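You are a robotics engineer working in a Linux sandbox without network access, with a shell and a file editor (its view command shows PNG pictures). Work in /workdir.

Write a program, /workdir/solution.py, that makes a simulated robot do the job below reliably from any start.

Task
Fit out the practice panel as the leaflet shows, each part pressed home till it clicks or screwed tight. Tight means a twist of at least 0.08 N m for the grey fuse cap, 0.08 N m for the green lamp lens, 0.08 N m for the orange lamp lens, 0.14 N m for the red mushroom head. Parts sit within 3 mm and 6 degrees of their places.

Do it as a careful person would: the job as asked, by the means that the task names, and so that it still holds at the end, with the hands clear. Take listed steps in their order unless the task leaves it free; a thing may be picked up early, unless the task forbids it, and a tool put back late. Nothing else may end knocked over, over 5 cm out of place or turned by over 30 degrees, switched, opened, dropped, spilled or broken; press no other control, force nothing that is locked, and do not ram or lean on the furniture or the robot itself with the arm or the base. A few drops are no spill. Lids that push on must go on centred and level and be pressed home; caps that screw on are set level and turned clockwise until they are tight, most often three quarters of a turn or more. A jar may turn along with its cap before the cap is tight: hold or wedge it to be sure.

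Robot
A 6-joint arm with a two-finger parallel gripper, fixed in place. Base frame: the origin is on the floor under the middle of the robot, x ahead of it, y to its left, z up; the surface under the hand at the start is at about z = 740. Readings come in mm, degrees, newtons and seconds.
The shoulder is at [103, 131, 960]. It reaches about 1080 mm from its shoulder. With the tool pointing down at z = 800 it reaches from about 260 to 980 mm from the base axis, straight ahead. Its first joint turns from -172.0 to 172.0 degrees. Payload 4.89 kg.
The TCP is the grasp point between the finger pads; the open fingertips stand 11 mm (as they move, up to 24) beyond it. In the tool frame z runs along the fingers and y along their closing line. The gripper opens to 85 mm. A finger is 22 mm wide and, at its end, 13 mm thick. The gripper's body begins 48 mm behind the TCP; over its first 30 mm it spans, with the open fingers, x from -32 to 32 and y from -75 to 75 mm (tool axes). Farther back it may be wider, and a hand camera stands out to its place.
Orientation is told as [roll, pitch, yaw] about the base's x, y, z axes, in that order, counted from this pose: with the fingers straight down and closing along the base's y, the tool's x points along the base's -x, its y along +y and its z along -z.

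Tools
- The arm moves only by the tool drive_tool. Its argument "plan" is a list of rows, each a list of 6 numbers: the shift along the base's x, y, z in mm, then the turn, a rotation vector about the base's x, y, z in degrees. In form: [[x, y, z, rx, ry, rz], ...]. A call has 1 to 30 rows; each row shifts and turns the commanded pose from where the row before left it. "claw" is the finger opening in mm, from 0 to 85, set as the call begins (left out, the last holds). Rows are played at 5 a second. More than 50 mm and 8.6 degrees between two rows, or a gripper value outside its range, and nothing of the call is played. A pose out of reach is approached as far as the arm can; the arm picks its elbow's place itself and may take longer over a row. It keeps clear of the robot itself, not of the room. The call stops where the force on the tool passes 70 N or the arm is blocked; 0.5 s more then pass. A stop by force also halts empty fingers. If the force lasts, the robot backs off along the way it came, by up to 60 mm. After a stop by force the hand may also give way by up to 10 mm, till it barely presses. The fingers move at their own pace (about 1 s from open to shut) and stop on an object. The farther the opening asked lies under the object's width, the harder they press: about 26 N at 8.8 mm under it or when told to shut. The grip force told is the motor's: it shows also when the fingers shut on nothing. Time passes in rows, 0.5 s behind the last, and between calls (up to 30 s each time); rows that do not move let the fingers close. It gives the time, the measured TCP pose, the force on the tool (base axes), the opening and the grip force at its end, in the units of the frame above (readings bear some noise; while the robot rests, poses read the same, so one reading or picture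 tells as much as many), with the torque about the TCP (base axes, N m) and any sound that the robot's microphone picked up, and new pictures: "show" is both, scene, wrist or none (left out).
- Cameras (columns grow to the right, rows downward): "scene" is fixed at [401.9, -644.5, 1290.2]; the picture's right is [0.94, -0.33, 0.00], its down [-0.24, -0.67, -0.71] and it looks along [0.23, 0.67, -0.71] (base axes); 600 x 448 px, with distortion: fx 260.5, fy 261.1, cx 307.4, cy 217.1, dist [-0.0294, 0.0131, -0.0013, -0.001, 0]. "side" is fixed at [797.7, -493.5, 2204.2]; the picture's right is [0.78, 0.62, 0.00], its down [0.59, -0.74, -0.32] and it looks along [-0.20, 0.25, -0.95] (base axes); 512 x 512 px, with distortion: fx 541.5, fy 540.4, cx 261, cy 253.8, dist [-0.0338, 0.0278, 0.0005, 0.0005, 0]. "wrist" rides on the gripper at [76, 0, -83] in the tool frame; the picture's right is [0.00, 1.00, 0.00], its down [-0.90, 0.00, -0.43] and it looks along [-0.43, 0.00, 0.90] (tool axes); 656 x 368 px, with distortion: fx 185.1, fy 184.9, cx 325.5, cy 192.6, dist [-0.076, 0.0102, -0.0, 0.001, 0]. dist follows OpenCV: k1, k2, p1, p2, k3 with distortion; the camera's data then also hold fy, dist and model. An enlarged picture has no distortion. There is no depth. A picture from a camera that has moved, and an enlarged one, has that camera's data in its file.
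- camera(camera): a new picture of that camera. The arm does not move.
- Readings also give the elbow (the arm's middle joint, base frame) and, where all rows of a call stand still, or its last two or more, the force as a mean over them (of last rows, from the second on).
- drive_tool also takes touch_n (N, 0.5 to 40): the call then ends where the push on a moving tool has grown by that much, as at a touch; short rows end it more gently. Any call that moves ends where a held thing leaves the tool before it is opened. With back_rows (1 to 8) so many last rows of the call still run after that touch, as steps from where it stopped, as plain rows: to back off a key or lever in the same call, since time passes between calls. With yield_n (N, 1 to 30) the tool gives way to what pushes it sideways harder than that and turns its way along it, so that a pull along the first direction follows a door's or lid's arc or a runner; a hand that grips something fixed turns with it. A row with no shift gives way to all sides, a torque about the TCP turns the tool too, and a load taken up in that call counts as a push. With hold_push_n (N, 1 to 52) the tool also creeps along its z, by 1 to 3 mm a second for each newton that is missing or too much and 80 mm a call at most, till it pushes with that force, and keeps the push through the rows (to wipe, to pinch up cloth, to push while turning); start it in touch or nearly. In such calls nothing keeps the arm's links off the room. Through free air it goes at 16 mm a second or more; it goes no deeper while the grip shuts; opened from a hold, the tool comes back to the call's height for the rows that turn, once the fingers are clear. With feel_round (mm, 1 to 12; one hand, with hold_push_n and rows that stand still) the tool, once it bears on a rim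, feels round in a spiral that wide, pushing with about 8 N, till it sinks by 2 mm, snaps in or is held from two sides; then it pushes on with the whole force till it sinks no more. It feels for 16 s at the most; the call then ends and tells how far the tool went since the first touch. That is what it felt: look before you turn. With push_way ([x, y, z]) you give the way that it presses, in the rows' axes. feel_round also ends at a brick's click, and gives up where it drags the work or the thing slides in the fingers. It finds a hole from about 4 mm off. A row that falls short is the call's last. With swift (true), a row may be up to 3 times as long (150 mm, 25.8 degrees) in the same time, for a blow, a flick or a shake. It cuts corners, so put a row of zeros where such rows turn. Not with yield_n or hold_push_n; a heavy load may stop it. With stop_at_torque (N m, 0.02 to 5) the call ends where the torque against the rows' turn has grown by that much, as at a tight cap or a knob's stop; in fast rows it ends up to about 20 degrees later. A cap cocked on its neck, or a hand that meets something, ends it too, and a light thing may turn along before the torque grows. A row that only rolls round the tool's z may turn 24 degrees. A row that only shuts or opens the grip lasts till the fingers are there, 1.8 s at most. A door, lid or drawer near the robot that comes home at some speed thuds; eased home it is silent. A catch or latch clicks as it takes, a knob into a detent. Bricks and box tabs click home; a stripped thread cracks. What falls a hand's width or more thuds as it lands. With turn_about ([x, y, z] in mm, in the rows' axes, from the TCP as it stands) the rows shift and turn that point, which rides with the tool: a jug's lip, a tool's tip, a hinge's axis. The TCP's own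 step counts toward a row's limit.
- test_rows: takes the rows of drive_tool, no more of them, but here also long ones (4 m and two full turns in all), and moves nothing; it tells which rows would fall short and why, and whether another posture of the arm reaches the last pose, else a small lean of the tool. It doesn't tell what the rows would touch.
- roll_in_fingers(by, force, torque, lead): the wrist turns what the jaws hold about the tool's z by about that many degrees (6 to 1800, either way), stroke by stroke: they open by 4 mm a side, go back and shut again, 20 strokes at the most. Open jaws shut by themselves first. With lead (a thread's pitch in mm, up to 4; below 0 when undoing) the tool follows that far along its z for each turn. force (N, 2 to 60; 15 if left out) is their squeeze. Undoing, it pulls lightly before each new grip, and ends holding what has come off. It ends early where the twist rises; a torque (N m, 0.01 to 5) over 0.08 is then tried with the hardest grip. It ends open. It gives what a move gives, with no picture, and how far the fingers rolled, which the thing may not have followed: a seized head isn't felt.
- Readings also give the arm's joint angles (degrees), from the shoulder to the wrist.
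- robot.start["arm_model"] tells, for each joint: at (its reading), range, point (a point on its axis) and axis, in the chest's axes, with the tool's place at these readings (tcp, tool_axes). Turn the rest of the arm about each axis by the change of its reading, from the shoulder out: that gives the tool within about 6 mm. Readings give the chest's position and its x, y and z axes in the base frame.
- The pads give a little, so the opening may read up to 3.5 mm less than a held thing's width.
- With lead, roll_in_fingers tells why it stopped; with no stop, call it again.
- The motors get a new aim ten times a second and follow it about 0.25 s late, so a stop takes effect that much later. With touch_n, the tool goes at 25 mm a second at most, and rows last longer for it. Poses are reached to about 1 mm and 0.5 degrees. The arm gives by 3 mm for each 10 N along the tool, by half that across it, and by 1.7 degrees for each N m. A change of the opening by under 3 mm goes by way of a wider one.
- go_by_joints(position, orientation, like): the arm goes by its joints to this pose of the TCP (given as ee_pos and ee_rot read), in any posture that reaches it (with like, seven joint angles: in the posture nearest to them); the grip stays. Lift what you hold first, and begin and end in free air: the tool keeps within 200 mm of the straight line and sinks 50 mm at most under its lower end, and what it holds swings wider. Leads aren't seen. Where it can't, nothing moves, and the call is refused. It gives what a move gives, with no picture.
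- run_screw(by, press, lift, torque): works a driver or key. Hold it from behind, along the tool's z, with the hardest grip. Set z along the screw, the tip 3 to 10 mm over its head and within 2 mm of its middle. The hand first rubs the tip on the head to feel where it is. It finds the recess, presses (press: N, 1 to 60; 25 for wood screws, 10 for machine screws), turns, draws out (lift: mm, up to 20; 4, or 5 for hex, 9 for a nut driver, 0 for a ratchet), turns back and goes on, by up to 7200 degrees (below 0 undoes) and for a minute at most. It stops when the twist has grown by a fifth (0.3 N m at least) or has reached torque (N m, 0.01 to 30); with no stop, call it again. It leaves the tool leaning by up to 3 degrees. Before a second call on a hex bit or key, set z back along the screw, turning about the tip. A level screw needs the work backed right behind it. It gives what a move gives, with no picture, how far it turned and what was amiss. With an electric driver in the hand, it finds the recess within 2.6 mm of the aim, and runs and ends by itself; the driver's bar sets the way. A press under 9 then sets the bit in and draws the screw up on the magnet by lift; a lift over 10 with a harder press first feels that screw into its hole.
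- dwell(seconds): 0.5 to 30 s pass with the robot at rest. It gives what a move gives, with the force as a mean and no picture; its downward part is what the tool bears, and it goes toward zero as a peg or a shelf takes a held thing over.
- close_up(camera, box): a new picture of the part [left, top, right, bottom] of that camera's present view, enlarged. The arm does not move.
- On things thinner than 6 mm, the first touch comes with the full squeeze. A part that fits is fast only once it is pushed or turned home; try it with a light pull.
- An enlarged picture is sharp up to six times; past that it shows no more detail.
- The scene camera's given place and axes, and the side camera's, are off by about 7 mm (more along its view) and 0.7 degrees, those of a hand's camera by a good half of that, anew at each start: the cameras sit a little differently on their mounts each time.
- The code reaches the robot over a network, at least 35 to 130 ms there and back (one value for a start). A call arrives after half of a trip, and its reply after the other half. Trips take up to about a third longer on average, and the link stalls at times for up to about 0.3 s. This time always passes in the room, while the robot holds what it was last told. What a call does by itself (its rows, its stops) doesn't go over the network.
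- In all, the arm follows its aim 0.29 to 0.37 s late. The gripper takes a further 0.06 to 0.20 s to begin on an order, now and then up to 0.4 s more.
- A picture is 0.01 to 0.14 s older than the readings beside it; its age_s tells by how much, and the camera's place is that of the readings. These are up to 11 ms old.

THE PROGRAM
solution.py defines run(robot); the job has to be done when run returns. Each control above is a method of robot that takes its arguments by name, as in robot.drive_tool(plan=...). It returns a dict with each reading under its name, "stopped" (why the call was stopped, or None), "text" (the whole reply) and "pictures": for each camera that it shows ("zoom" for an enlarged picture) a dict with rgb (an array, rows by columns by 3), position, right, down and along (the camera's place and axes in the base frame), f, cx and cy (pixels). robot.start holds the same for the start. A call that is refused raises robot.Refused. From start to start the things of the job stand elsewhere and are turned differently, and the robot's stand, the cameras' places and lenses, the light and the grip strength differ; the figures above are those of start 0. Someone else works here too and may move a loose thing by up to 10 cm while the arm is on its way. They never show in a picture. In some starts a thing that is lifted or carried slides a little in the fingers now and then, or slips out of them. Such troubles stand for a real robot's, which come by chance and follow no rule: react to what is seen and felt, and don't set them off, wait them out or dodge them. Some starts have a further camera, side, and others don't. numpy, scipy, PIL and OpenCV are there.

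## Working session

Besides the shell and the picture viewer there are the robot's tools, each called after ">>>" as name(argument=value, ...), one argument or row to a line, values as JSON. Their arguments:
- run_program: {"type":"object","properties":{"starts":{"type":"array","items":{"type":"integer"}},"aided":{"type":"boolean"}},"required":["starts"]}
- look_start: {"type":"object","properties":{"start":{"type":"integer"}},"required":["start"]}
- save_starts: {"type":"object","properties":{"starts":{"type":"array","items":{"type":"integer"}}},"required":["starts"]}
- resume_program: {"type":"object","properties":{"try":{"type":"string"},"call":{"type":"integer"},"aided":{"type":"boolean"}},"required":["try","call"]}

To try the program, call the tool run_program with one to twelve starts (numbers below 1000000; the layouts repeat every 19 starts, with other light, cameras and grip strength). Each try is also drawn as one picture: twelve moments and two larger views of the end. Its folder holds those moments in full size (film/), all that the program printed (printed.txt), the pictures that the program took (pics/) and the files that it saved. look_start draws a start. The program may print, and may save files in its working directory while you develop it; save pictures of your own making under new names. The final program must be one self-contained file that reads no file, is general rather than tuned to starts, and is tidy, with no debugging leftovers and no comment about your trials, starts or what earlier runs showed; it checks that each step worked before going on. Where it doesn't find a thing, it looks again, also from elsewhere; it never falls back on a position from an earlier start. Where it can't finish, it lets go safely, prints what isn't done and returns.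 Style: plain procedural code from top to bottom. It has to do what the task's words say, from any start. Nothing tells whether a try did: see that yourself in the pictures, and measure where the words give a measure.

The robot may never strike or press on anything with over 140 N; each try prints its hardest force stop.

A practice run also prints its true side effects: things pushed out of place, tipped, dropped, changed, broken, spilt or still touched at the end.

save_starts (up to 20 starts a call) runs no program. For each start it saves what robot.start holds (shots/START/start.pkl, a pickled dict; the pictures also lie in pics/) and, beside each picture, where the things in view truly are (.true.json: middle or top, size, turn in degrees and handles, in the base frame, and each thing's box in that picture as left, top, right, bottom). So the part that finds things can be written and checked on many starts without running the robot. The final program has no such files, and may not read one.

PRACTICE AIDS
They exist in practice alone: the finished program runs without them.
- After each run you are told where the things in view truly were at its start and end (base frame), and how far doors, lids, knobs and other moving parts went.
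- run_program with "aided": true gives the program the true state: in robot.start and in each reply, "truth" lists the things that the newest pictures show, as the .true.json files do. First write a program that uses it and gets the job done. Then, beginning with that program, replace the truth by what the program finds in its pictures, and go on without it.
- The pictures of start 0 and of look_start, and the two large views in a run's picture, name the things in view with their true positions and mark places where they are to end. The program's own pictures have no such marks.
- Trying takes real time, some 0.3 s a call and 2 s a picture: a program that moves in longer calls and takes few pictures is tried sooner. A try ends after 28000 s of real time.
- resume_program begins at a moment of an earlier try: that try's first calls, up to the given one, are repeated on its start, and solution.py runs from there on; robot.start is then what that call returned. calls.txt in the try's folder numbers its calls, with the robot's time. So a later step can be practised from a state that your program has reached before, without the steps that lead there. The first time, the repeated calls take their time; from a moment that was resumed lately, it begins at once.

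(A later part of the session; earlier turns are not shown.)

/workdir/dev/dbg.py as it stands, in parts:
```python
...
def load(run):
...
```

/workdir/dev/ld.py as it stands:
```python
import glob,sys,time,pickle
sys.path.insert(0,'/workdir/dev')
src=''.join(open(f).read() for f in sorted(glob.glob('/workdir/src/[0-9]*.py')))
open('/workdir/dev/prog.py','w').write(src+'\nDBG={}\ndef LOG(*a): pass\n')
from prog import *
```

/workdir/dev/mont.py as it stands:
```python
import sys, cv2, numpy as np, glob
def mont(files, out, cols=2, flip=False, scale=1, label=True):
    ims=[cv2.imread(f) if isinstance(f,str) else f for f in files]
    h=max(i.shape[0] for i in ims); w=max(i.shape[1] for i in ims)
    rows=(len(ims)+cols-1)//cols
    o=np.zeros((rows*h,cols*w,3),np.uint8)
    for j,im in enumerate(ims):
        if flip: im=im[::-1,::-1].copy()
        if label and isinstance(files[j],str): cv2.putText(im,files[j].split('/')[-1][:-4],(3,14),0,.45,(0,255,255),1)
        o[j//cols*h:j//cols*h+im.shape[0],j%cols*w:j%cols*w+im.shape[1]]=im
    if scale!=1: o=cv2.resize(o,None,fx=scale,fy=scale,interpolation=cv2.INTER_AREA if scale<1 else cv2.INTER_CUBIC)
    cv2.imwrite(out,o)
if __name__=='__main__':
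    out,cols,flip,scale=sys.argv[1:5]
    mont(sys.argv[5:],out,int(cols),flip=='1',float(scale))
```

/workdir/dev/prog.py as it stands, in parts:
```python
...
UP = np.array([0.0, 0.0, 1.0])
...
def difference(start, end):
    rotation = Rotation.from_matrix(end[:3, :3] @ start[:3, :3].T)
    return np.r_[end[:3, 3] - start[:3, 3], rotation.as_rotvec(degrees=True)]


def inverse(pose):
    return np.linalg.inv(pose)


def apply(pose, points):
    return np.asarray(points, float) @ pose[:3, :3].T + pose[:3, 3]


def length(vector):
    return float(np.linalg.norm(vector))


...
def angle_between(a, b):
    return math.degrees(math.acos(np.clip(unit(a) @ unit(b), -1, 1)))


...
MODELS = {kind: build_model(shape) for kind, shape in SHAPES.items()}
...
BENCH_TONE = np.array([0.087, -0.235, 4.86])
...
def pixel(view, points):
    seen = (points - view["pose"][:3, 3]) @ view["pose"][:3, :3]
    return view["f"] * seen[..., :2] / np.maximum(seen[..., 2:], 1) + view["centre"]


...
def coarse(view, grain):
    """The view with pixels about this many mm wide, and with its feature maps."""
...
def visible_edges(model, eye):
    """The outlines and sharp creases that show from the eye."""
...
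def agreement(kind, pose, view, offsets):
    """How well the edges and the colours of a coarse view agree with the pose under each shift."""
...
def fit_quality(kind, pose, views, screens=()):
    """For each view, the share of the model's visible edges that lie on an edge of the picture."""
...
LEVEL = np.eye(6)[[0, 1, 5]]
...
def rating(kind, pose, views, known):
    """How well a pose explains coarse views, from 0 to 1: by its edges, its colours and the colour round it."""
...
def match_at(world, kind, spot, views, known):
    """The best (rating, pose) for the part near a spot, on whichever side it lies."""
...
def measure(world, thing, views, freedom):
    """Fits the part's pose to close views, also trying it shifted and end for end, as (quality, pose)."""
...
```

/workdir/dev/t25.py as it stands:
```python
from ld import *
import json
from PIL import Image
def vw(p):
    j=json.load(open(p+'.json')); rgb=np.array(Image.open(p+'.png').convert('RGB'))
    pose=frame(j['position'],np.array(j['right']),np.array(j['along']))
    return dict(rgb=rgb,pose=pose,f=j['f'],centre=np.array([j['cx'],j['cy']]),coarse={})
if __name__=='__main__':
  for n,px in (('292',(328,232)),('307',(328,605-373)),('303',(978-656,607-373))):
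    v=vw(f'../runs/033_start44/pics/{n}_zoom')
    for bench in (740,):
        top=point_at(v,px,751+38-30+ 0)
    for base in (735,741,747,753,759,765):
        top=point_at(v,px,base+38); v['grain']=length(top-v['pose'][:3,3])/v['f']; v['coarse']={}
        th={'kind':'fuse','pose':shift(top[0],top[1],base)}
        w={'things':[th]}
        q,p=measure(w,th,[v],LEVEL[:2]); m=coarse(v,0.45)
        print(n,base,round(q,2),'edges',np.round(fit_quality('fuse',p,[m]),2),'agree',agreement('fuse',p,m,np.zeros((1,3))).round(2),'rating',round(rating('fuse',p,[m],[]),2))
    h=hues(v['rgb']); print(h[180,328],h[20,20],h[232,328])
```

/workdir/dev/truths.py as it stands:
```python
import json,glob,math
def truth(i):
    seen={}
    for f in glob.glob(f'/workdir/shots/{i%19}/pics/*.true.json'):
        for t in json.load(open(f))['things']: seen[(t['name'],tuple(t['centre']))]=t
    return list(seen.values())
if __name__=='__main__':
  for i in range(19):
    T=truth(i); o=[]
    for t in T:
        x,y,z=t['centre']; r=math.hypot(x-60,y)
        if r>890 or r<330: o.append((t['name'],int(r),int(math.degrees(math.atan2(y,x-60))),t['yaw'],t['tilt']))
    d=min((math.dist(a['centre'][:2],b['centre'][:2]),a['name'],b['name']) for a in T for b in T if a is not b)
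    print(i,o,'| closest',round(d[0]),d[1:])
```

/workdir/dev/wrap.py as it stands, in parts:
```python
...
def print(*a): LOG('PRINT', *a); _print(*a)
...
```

View /tmp/a1.png

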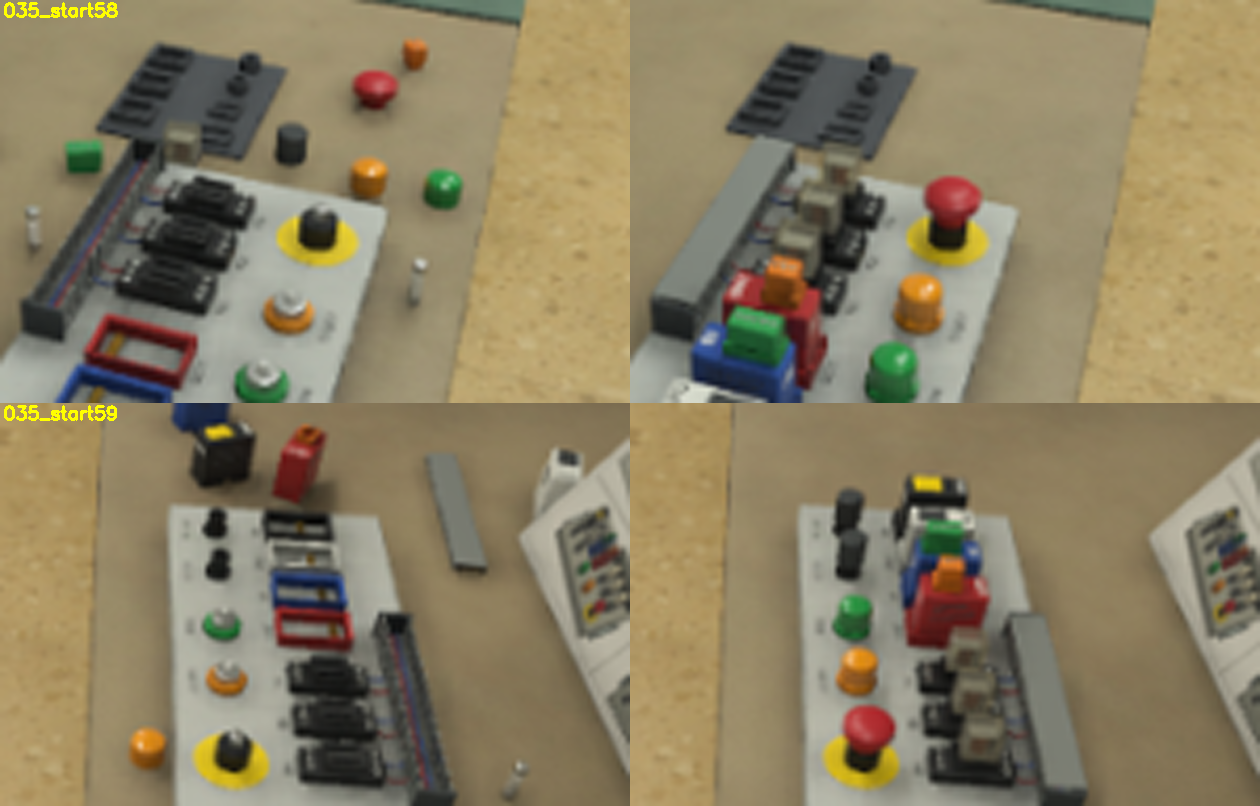

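View /tmp/a2.png

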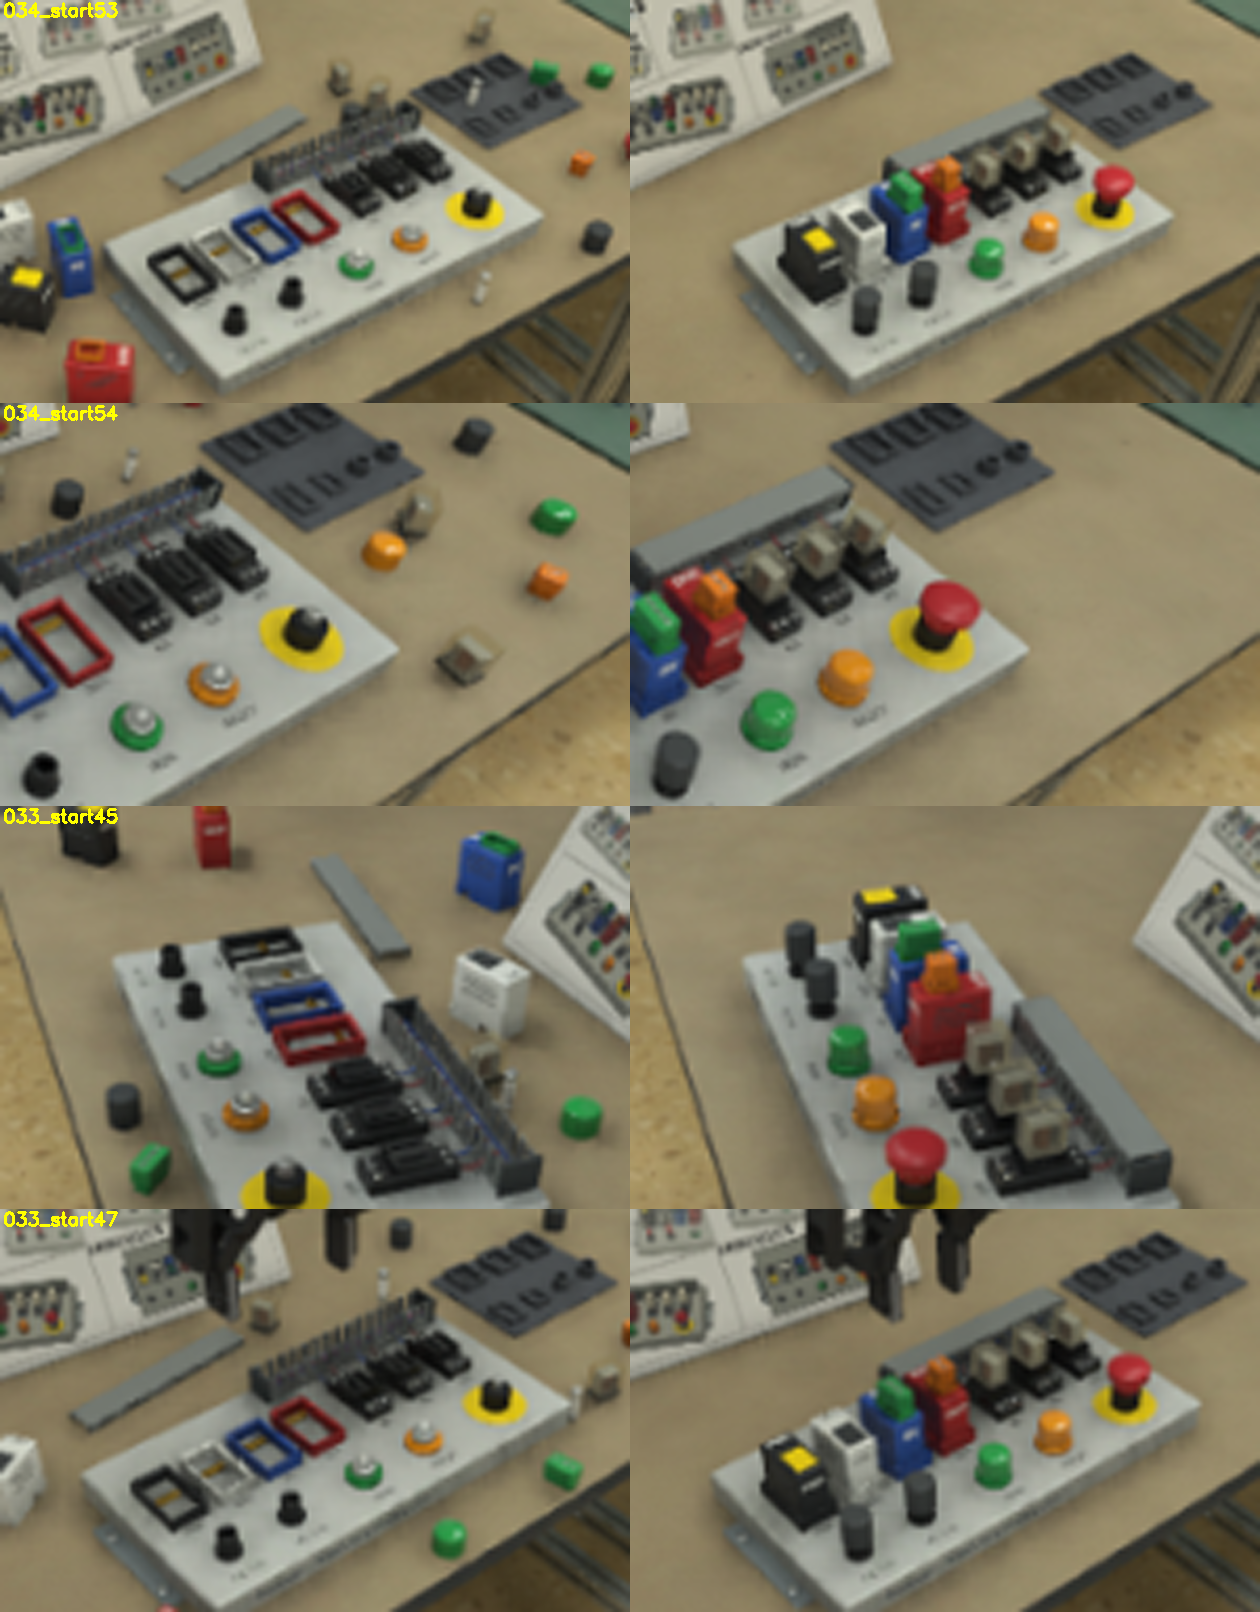

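```bash
cd /workdir/dev; python3 - <<'E'
from ld import *
from t25 import vw
from mont import mont
import os
ims=[]
for r,seats in (('035_start55',((548,190),(548,125))),('035_start56',((548,290),(548,225))),('035_start57',((448,190),(448,125))),('035_start60',((324,522),(370,476)))):
    fs=sorted(glob.glob(f'../runs/{r}/pics/*_zoom.json'),key=lambda f:int(os.path.basename(f).split('_')[0]))[-30:]
    for s in seats:
        P=np.array([*s,789.]); c=[]
        for f in fs:
            v=vw(f[:-5])
            if length(pixel(v,P)-(328,186))<45 and 130<length(v['pose'][:3,3]-P)<230: c.append(f)
        print(r,s,[os.path.basename(f) for f in c])
        if c:
            f=c[0]; im=cv2.imread(f[:-4]+'png')[40:340,170:490].copy(); cv2.putText(im,f'{r[4:]} {s} {os.path.basename(f)[:3]}',(3,16),0,.55,(0,255,255),2); ims.append(im)
mont(ims,'/tmp/b1.png',4)
r='035_start59'
fs=sorted(glob.glob(f'../runs/{r}/pics/*_zoom.json'),key=lambda f:int(os.path.basename(f).split('_')[0]))[38:]
ims=[]
for f in fs[:48]:
    im=cv2.resize(cv2.imread(f[:-4]+'png'),(262,149),interpolation=cv2.INTER_AREA); cv2.putText(im,os.path.basename(f)[:3],(3,14),0,.5,(0,255,255),2); ims.append(im)
mont(ims,'/tmp/b2.png',6)
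E
```

```text
035_start55 (548, 190) ['289_zoom.json', '292_zoom.json', '331_zoom.json']
035_start55 (548, 125) ['310_zoom.json', '313_zoom.json', '361_zoom.json']
035_start56 (548, 290) ['289_zoom.json', '292_zoom.json', '355_zoom.json']
035_start56 (548, 225) ['310_zoom.json', '313_zoom.json']
035_start57 (448, 190) ['323_zoom.json', '326_zoom.json']
035_start57 (448, 125) ['344_zoom.json', '347_zoom.json']
035_start60 (324, 522) ['321_zoom.json', '324_zoom.json', '402_zoom.json']
035_start60 (370, 476) ['342_zoom.json', '345_zoom.json']
```

View /tmp/b1.png

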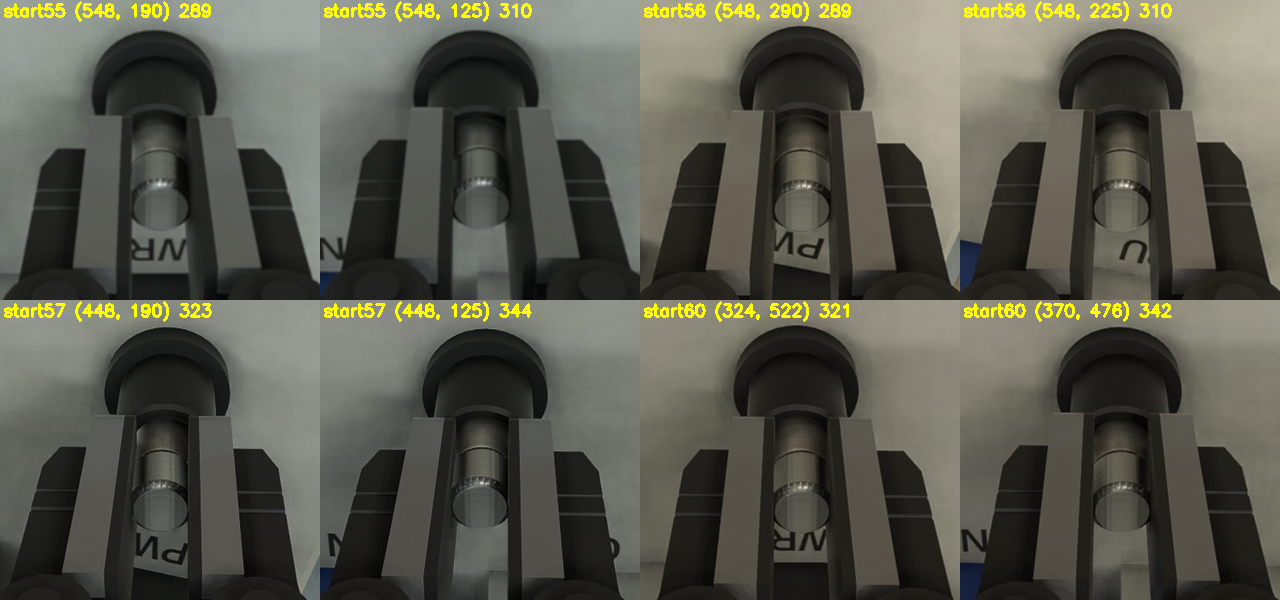

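View /tmp/b2.png

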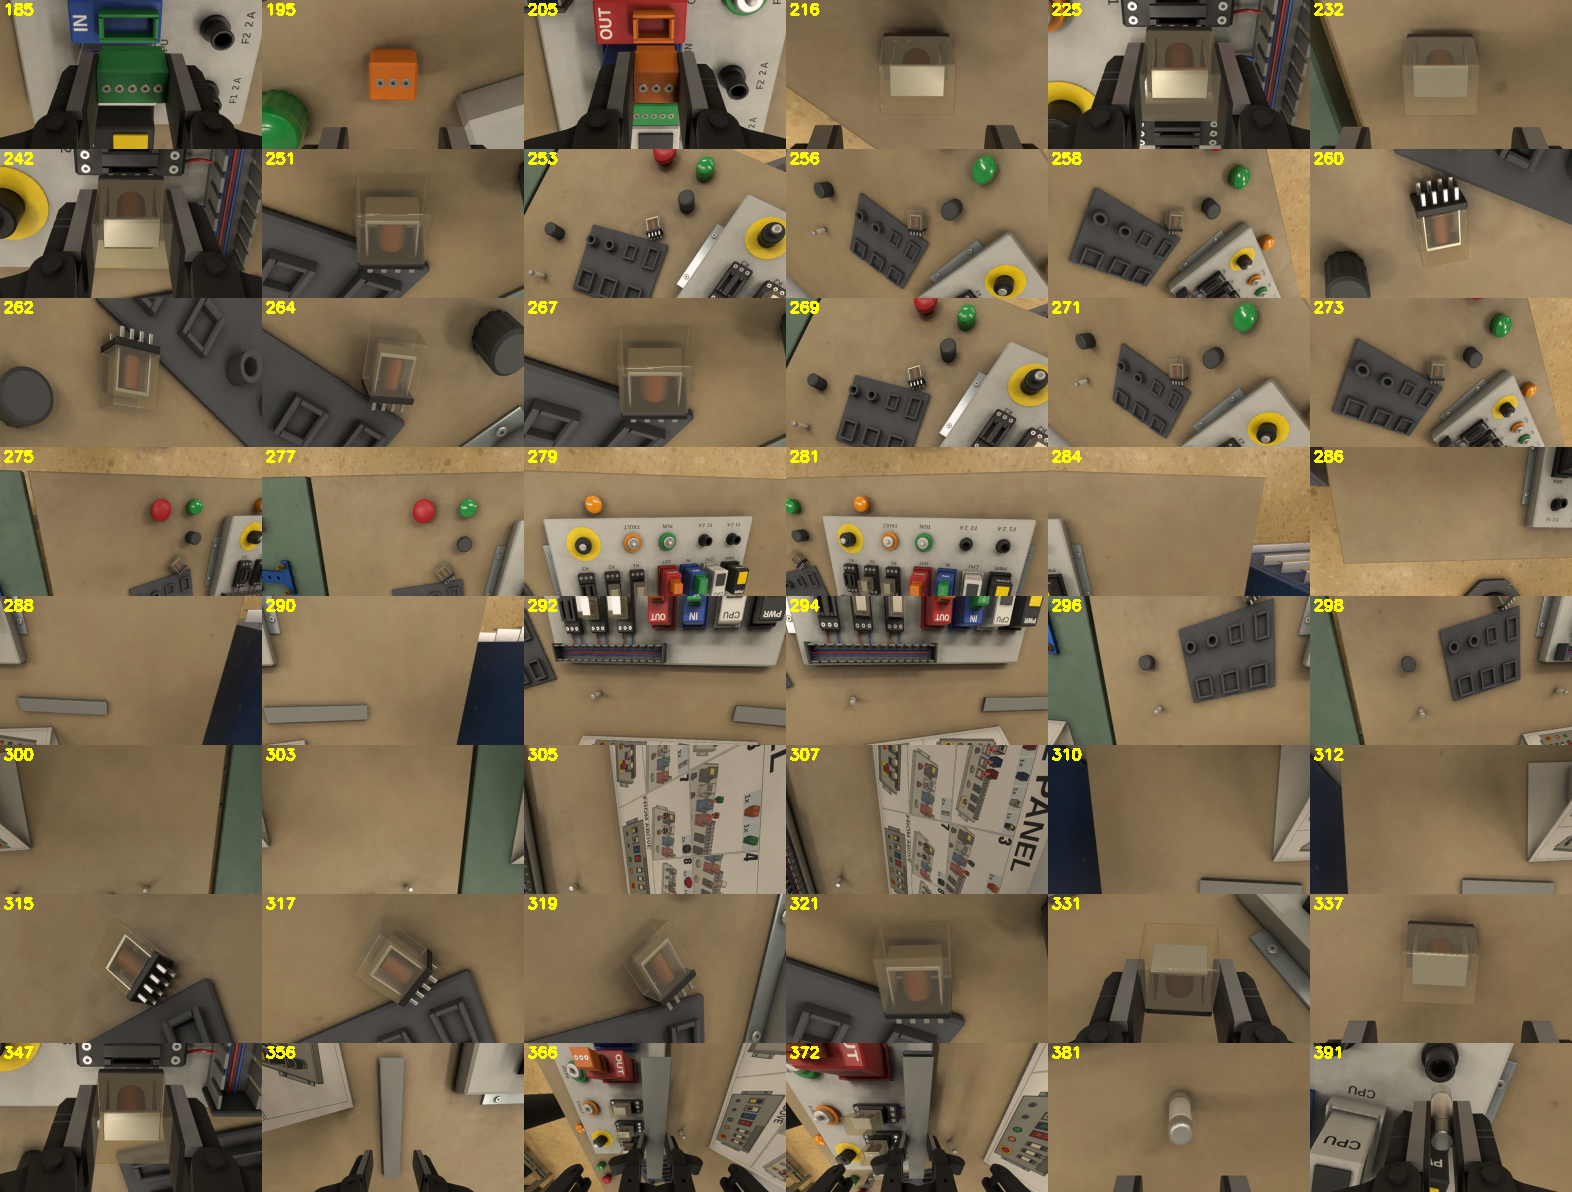

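```bash
cd /workdir/dev; cat > t30.py <<'E'
from dbg import *
from t25 import vw
r='035_start59'
def V(n,P):
    v=vw(f'../runs/{r}/pics/{n}_zoom'); v['grain']=length(v['pose'][:3,3]-P)/v['f']; return v
P=np.array([607,-183,750.5])
views=[V(n,P) for n in (260,262,264)]
w={'things':[],'doubted':[],'bench':740.2}
s,pose=match_at(w,'relay',np.r_[P[:2],740.2],views,[]); print(s,pose.round(2))
ims=[]
for n in (251,267,321):
    v=V(n,P); th=dict(kind='relay',pose=pose); w['things']=[th]
    q,p=measure(w,th,[v],LEVEL); m=coarse(v,0.45)
    print(n,round(q,2),difference(pose,p),'edges',np.round(fit_quality('relay',p,[m]),2),'agree',agreement('relay',p,m,np.zeros((1,3))).round(2),'rating',round(rating('relay',p,[m],[]),2), 'slant',angle_between(v['pose'][:3,2],-UP))
    im=v['rgb'][...,::-1].copy(); e=visible_edges(MODELS['relay'],apply(inverse(p),v['pose'][:3,3]))
    im2=im.copy()
    for u in pixel(v,apply(p,e[:,:3])).round().astype(int): cv2.circle(im2,tuple(u.tolist()),1,(255,0,255),-1)
    ims+=[im[:,150:510],im2[:,150:510]]
mont(ims[::2]+ims[1::2],'/tmp/a.png',3)
E
python3 t30.py; grep -h "measure 1 " ../runs/0[23]*/log.txt | sed -E 's/.*measure 1 ([a-z ]+) ([0-9.]+) (.*)/\2 \1 \3/' | sort -n | awk '$1<0.6' | cut -c1-100
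```

```text
0.4538658020821639 [[  -0.67    0.     -0.74  625.97]
 [   0.74    0.     -0.67 -167.98]
 [   0.     -1.      0.    750.7 ]
 [   0.      0.      0.      1.  ]]
251 0.43 [-8.61 -4.22  0.    0.    0.    1.25] edges [0.66] agree [[0.49 0.11]] rating 0.2 slant 55.318318815783286
267 0.29 [ 1.06  1.69  0.    0.    0.   -1.71] edges [0.37] agree [[0.23 0.23]] rating 0.21 slant 55.615351876171665
321 0.57 [-8.72 -3.21  0.    0.    0.    0.7 ] edges [0.65] agree [[0.48 0.37]] rating 0.49 slant 49.46403567233286
0.00 relay [-1.45 -0.99 0.00 0.00 0.00 0.13]
0.00 relay [0.00 0.00 0.00 0.00 0.00 0.00]
0.00 relay [0.00 0.00 0.00 0.00 0.00 0.00]
0.04 processor module [7.23 12.40 0.00 0.00 0.00 175.31]
0.05 processor module [-11.89 0.59 0.00 0.00 0.00 179.34]
0.05 processor module [9.70 -10.19 0.00 0.00 0.00 -0.17]
0.26 relay [-0.07 -7.45 0.00 -0.00 -0.00 -7.66]
0.29 fuse [-13.36 -1.13 0.00 0.00 0.00 0.00]
0.30 fuse [-9.95 -1.07 0.00 0.00 0.00 0.00]
0.34 fuse cap [-1.85 -2.05 0.00 0.00 0.00 0.00]
0.38 fuse cap [-0.41 -1.21 0.00 0.00 0.00 0.00]
0.38 green terminal block [-0.02 0.73 0.00 0.00 0.00 -0.09]
0.38 relay [-1.03 -0.81 0.00 0.00 0.00 -4.91]
0.38 relay [0.72 1.21 0.00 0.00 0.00 3.37]
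0.39 fuse cap [1.19 1.19 0.00 0.00 0.00 0.00]
0.39 relay [4.47 9.87 0.00 0.00 -0.00 -3.53]
0.40 green terminal block [2.94 -0.79 0.00 -0.00 0.00 1.45]
0.40 relay [-0.68 0.75 0.00 0.00 -0.00 -1.15]
0.41 processor module [11.44 -12.09 0.00 -0.00 -0.00 -177.77]
0.41 relay [1.11 8.28 0.00 0.00 0.00 2.91]
0.43 fuse cap [0.63 0.57 0.00 0.00 0.00 0.00]
0.43 mushroom head [0.96 9.98 0.00 0.00 0.00 2.93]
0.43 relay [2.32 -1.67 0.00 0.00 -0.00 0.56]
0.44 green terminal block [-1.54 -0.58 0.00 -0.00 -0.00 -4.53]
0.44 processor module [-0.42 0.34 0.00 0.00 0.00 -0.16]
0.44 relay [-0.35 0.59 0.00 0.00 0.00 1.24]
0.44 relay [1.88 -1.79 0.00 -0.00 0.00 0.77]
0.45 orange terminal block [2.38 2.79 0.00 0.00 0.00 -1.67]
0.46 green terminal block [-3.94 -4.34 0.00 0.00 0.00 -2.91]
0.46 processor module [0.64 -0.48 0.00 -155.95 -89.88 -0.00]
0.46 relay [0.14 -0.61 0.00 0.00 0.00 -1.78]
0.47 orange terminal block [-0.72 -0.97 0.00 0.00 0.00 2.31]
0.47 processor module [-0.63 -9.32 0.00 8.41 73.07 -162.54]
0.49 fuse [0.30 -0.27 0.00 0.00 0.00 0.00]
0.49 relay [0.41 -0.42 0.00 0.00 -0.00 2.46]
0.50 fuse [-0.01 0.21 0.00 0.00 0.00 0.00]
0.50 green terminal block [0.25 -0.69 0.00 0.00 0.00 -4.08]
0.50 processor module [1.65 -11.56 0.00 13.59 72.14 -162.22]
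0.52 fuse [0.27 0.03 0.00 0.00 0.00 0.00]
0.52 processor module [5.55 12.55 0.00 0.00 0.00 4.44]
0.53 fuse [0.34 0.12 0.00 0.00 0.00 0.00]
0.54 fuse [-0.76 0.50 0.00 0.00 0.00 0.00]
0.54 fuse [0.07 0.44 0.00 0.00 0.00 0.00]
0.55 processor module [0.08 0.29 0.00 179.84 -7.63 -0.00]
0.55 relay [0.36 -0.34 0.00 -0.00 0.00 0.04]
0.56 relay [0.07 -1.20 0.00 -0.00 -0.00 -0.49]
0.57 processor module [-0.05 -0.02 0.00 0.00 0.00 -0.07]
0.57 relay [-0.11 0.35 0.00 0.00 0.00 0.85]
0.58 processor module [1.37 11.65 0.00 10.68 72.74 -162.47]
0.59 processor module [-0.87 12.90 0.00 12.16 73.08 -163.73]
0.59 relay [-0.01 0.18 0.00 0.00 0.00 -0.54]
```

View /tmp/a.png

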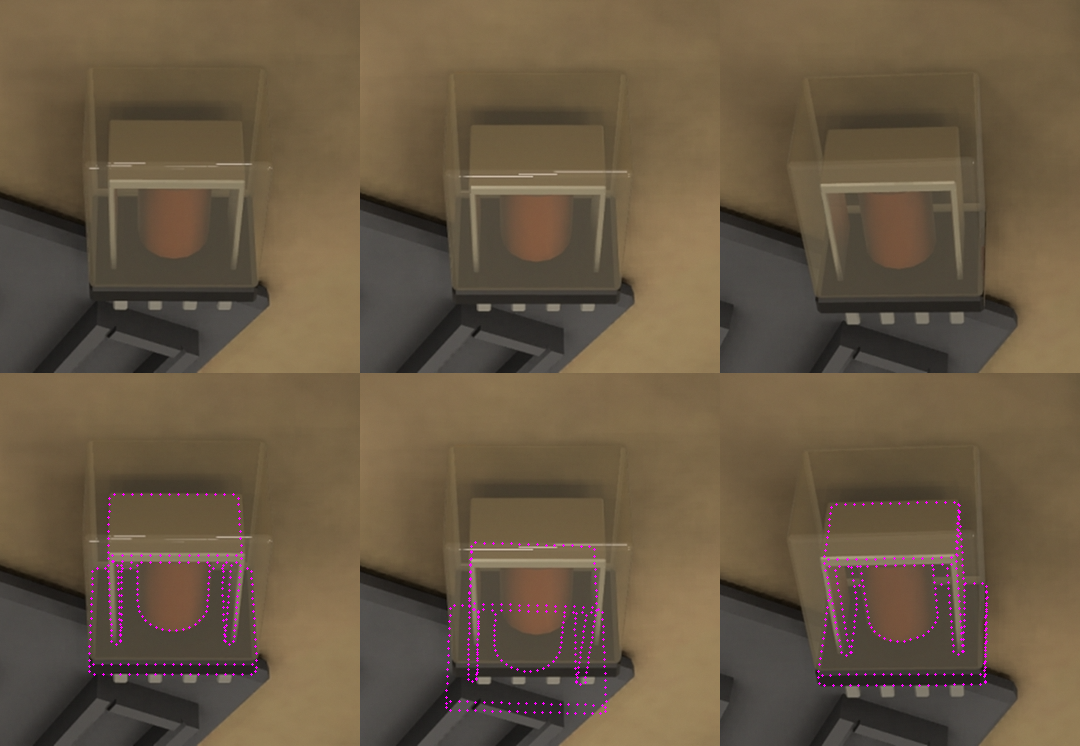

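```bash
cd /workdir/dev; cat > t31.py <<'E'
from ld import *
from PIL import Image
import os
def vals(f):
    rgb=np.array(Image.open(f).convert('RGB'))
    red, green, blue = cv2.split(np.log(cv2.GaussianBlur(rgb.astype(np.float32), (0, 0), 0.6) + 12))
    return np.dstack([red - green, blue - green, (red + green + blue) / 3])
def tone(values,bench=BENCH_TONE):
    sample = values[::3, ::3].reshape(-1, 3); sh=0
    for reach in (0.08, 0.05, 0.03):
        alike = np.linalg.norm(sample[:, :2] - bench[:2], axis=1) < reach
        if alike.mean() > 0.03:
            bench = np.median(sample[alike], axis=0);sh=alike.mean()
    return np.r_[bench,sh]
if __name__=='__main__':
  np.set_printoptions(precision=2,suppress=True)
  for n in (2,216,251,253,260,262,267,279,284,300,321,337,381):
    v=vals(f'../runs/035_start59/pics/{n:03d}_zoom.png'); print(n,tone(v),'median',np.median(v.reshape(-1,3),0),'corner',v[20:60,20:60].mean((0,1)))
  for run in sorted(glob.glob('../runs/03[45]*')):
    fs=sorted(glob.glob(f'{run}/pics/*_zoom.png'),key=lambda f:int(os.path.basename(f).split('_')[0]))
    o=np.array([tone(vals(f)) for f in fs[10:60:4]])
    print(run[8:],'first',tone(vals(fs[0])),'later',np.median(o[o[:,3]>0],0),o[:,3].min())
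E
python3 t31.py
```

```text
2 [ 0.16 -0.3   4.83  0.39] median [ 0.16 -0.3   4.87] corner [ 0.16 -0.31  4.91]
216 [ 0.16 -0.27  4.77  0.75] median [ 0.16 -0.27  4.77] corner [ 0.16 -0.28  4.68]
251 [ 0.09 -0.18  4.38  0.05] median [ 0.15 -0.3   4.61] corner [ 0.17 -0.3   4.82]
253 [ 0.15 -0.28  4.89  0.5 ] median [ 0.14 -0.26  4.86] corner [-0.1  -0.19  4.64]
260 [ 0.15 -0.27  4.94  0.62] median [ 0.14 -0.26  4.89] corner [ 0.15 -0.27  4.93]
262 [ 0.15 -0.3   4.82  0.48] median [ 0.14 -0.26  4.58] corner [ 0.15 -0.3   4.83]
267 [ 0.09 -0.18  4.42  0.05] median [ 0.15 -0.3   4.67] corner [ 0.17 -0.31  4.9 ]
279 [ 0.15 -0.27  4.89  0.34] median [ 0.14 -0.27  4.93] corner [ 0.19 -0.37  4.92]
284 [ 0.16 -0.29  4.86  0.58] median [ 0.16 -0.29  4.88] corner [ 0.19 -0.36  5.01]
300 [ 0.16 -0.29  4.71  0.73] median [ 0.15 -0.29  4.69] corner [ 0.12 -0.22  4.5 ]
321 [ 0.13 -0.24  4.52  0.07] median [ 0.16 -0.3   4.58] corner [ 0.17 -0.3   4.69]
337 [ 0.09 -0.21  4.9   0.08] median [ 0.16 -0.29  4.78] corner [ 0.15 -0.29  4.91]
381 [ 0.16 -0.3   4.77  0.91] median [ 0.16 -0.3   4.77] corner [ 0.15 -0.28  4.71]
034_start48 first [ 0.05 -0.24  4.94  0.22] later [ 0.05 -0.23  4.82  0.46] 0.06469406392694065
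034_start50 first [ 0.08 -0.24  4.96  0.3 ] later [ 0.09 -0.25  4.9   0.23] 0.0
034_start51 first [ 0.11 -0.27  4.94  0.34] later [ 0.1  -0.25  4.92  0.3 ] 0.0
034_start52 first [ 0.12 -0.28  4.83  0.36] later [ 0.12 -0.27  4.79  0.44] 0.036858447488584474
034_start53 first [ 0.11 -0.27  4.93  0.23] later [ 0.11 -0.26  4.86  0.4 ] 0.04792694063926941
034_start54 first [ 0.06 -0.23  5.    0.27] later [ 0.06 -0.23  4.84  0.46] 0.07780821917808219
035_start55 first [ 0.06 -0.23  4.86  0.3 ] later [ 0.06 -0.22  4.77  0.19] 0.0
035_start56 first [ 0.14 -0.3   4.92  0.36] later [ 0.14 -0.29  4.85  0.24] 0.0
035_start57 first [ 0.08 -0.24  4.76  0.29] later [ 0.09 -0.24  4.72  0.48] 0.0
035_start58 first [ 0.07 -0.24  4.89  0.23] later [ 0.07 -0.23  4.8   0.51] 0.20946118721461188
035_start59 first [ 0.16 -0.3   4.83  0.39] later [ 0.15 -0.28  4.84  0.41] 0.040365296803652966
035_start60 first [ 0.14 -0.29  4.73  0.25] later [ 0.14 -0.29  4.66  0.33] 0.0
```

```bash
cd /workdir/dev; python3 - <<'E'
from ld import *
from t25 import vw
from mont import mont
import os
ims=[]
for r in ('034_start52','034_start54','035_start59','035_start58'):
    fs=sorted(glob.glob(f'../runs/{r}/pics/*_zoom.json'),key=lambda f:int(os.path.basename(f).split('_')[0]))
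    vs=[json_ for json_ in (__import__('json').load(open(f)) for f in fs)]
    for i in range(26,len(fs)-6):
        # a wide look after a close one marks a search
        if vs[i]['position'][2]>1020 and vs[i-1]['position'][2]<1010 and vs[i]['f']<600 and (r!='035_start59' or i>86):
            print(r,os.path.basename(fs[i]),vs[i]['f'])
            for f in (fs[i-1],fs[i],fs[i+1],fs[i+4]):
                im=cv2.resize(cv2.imread(f[:-4]+'png'),(394,224),interpolation=cv2.INTER_AREA); cv2.putText(im,r[4:]+' '+os.path.basename(f)[:3],(3,14),0,.5,(0,255,255),2); ims.append(im)
mont(ims,'/tmp/b2.png',4)
E
```

```text
034_start52 195_zoom.json 450.9
034_start54 084_zoom.json 447.9
034_start54 192_zoom.json 450.3
035_start59 422_zoom.json 450.0
035_start58 262_zoom.json 452.2
```

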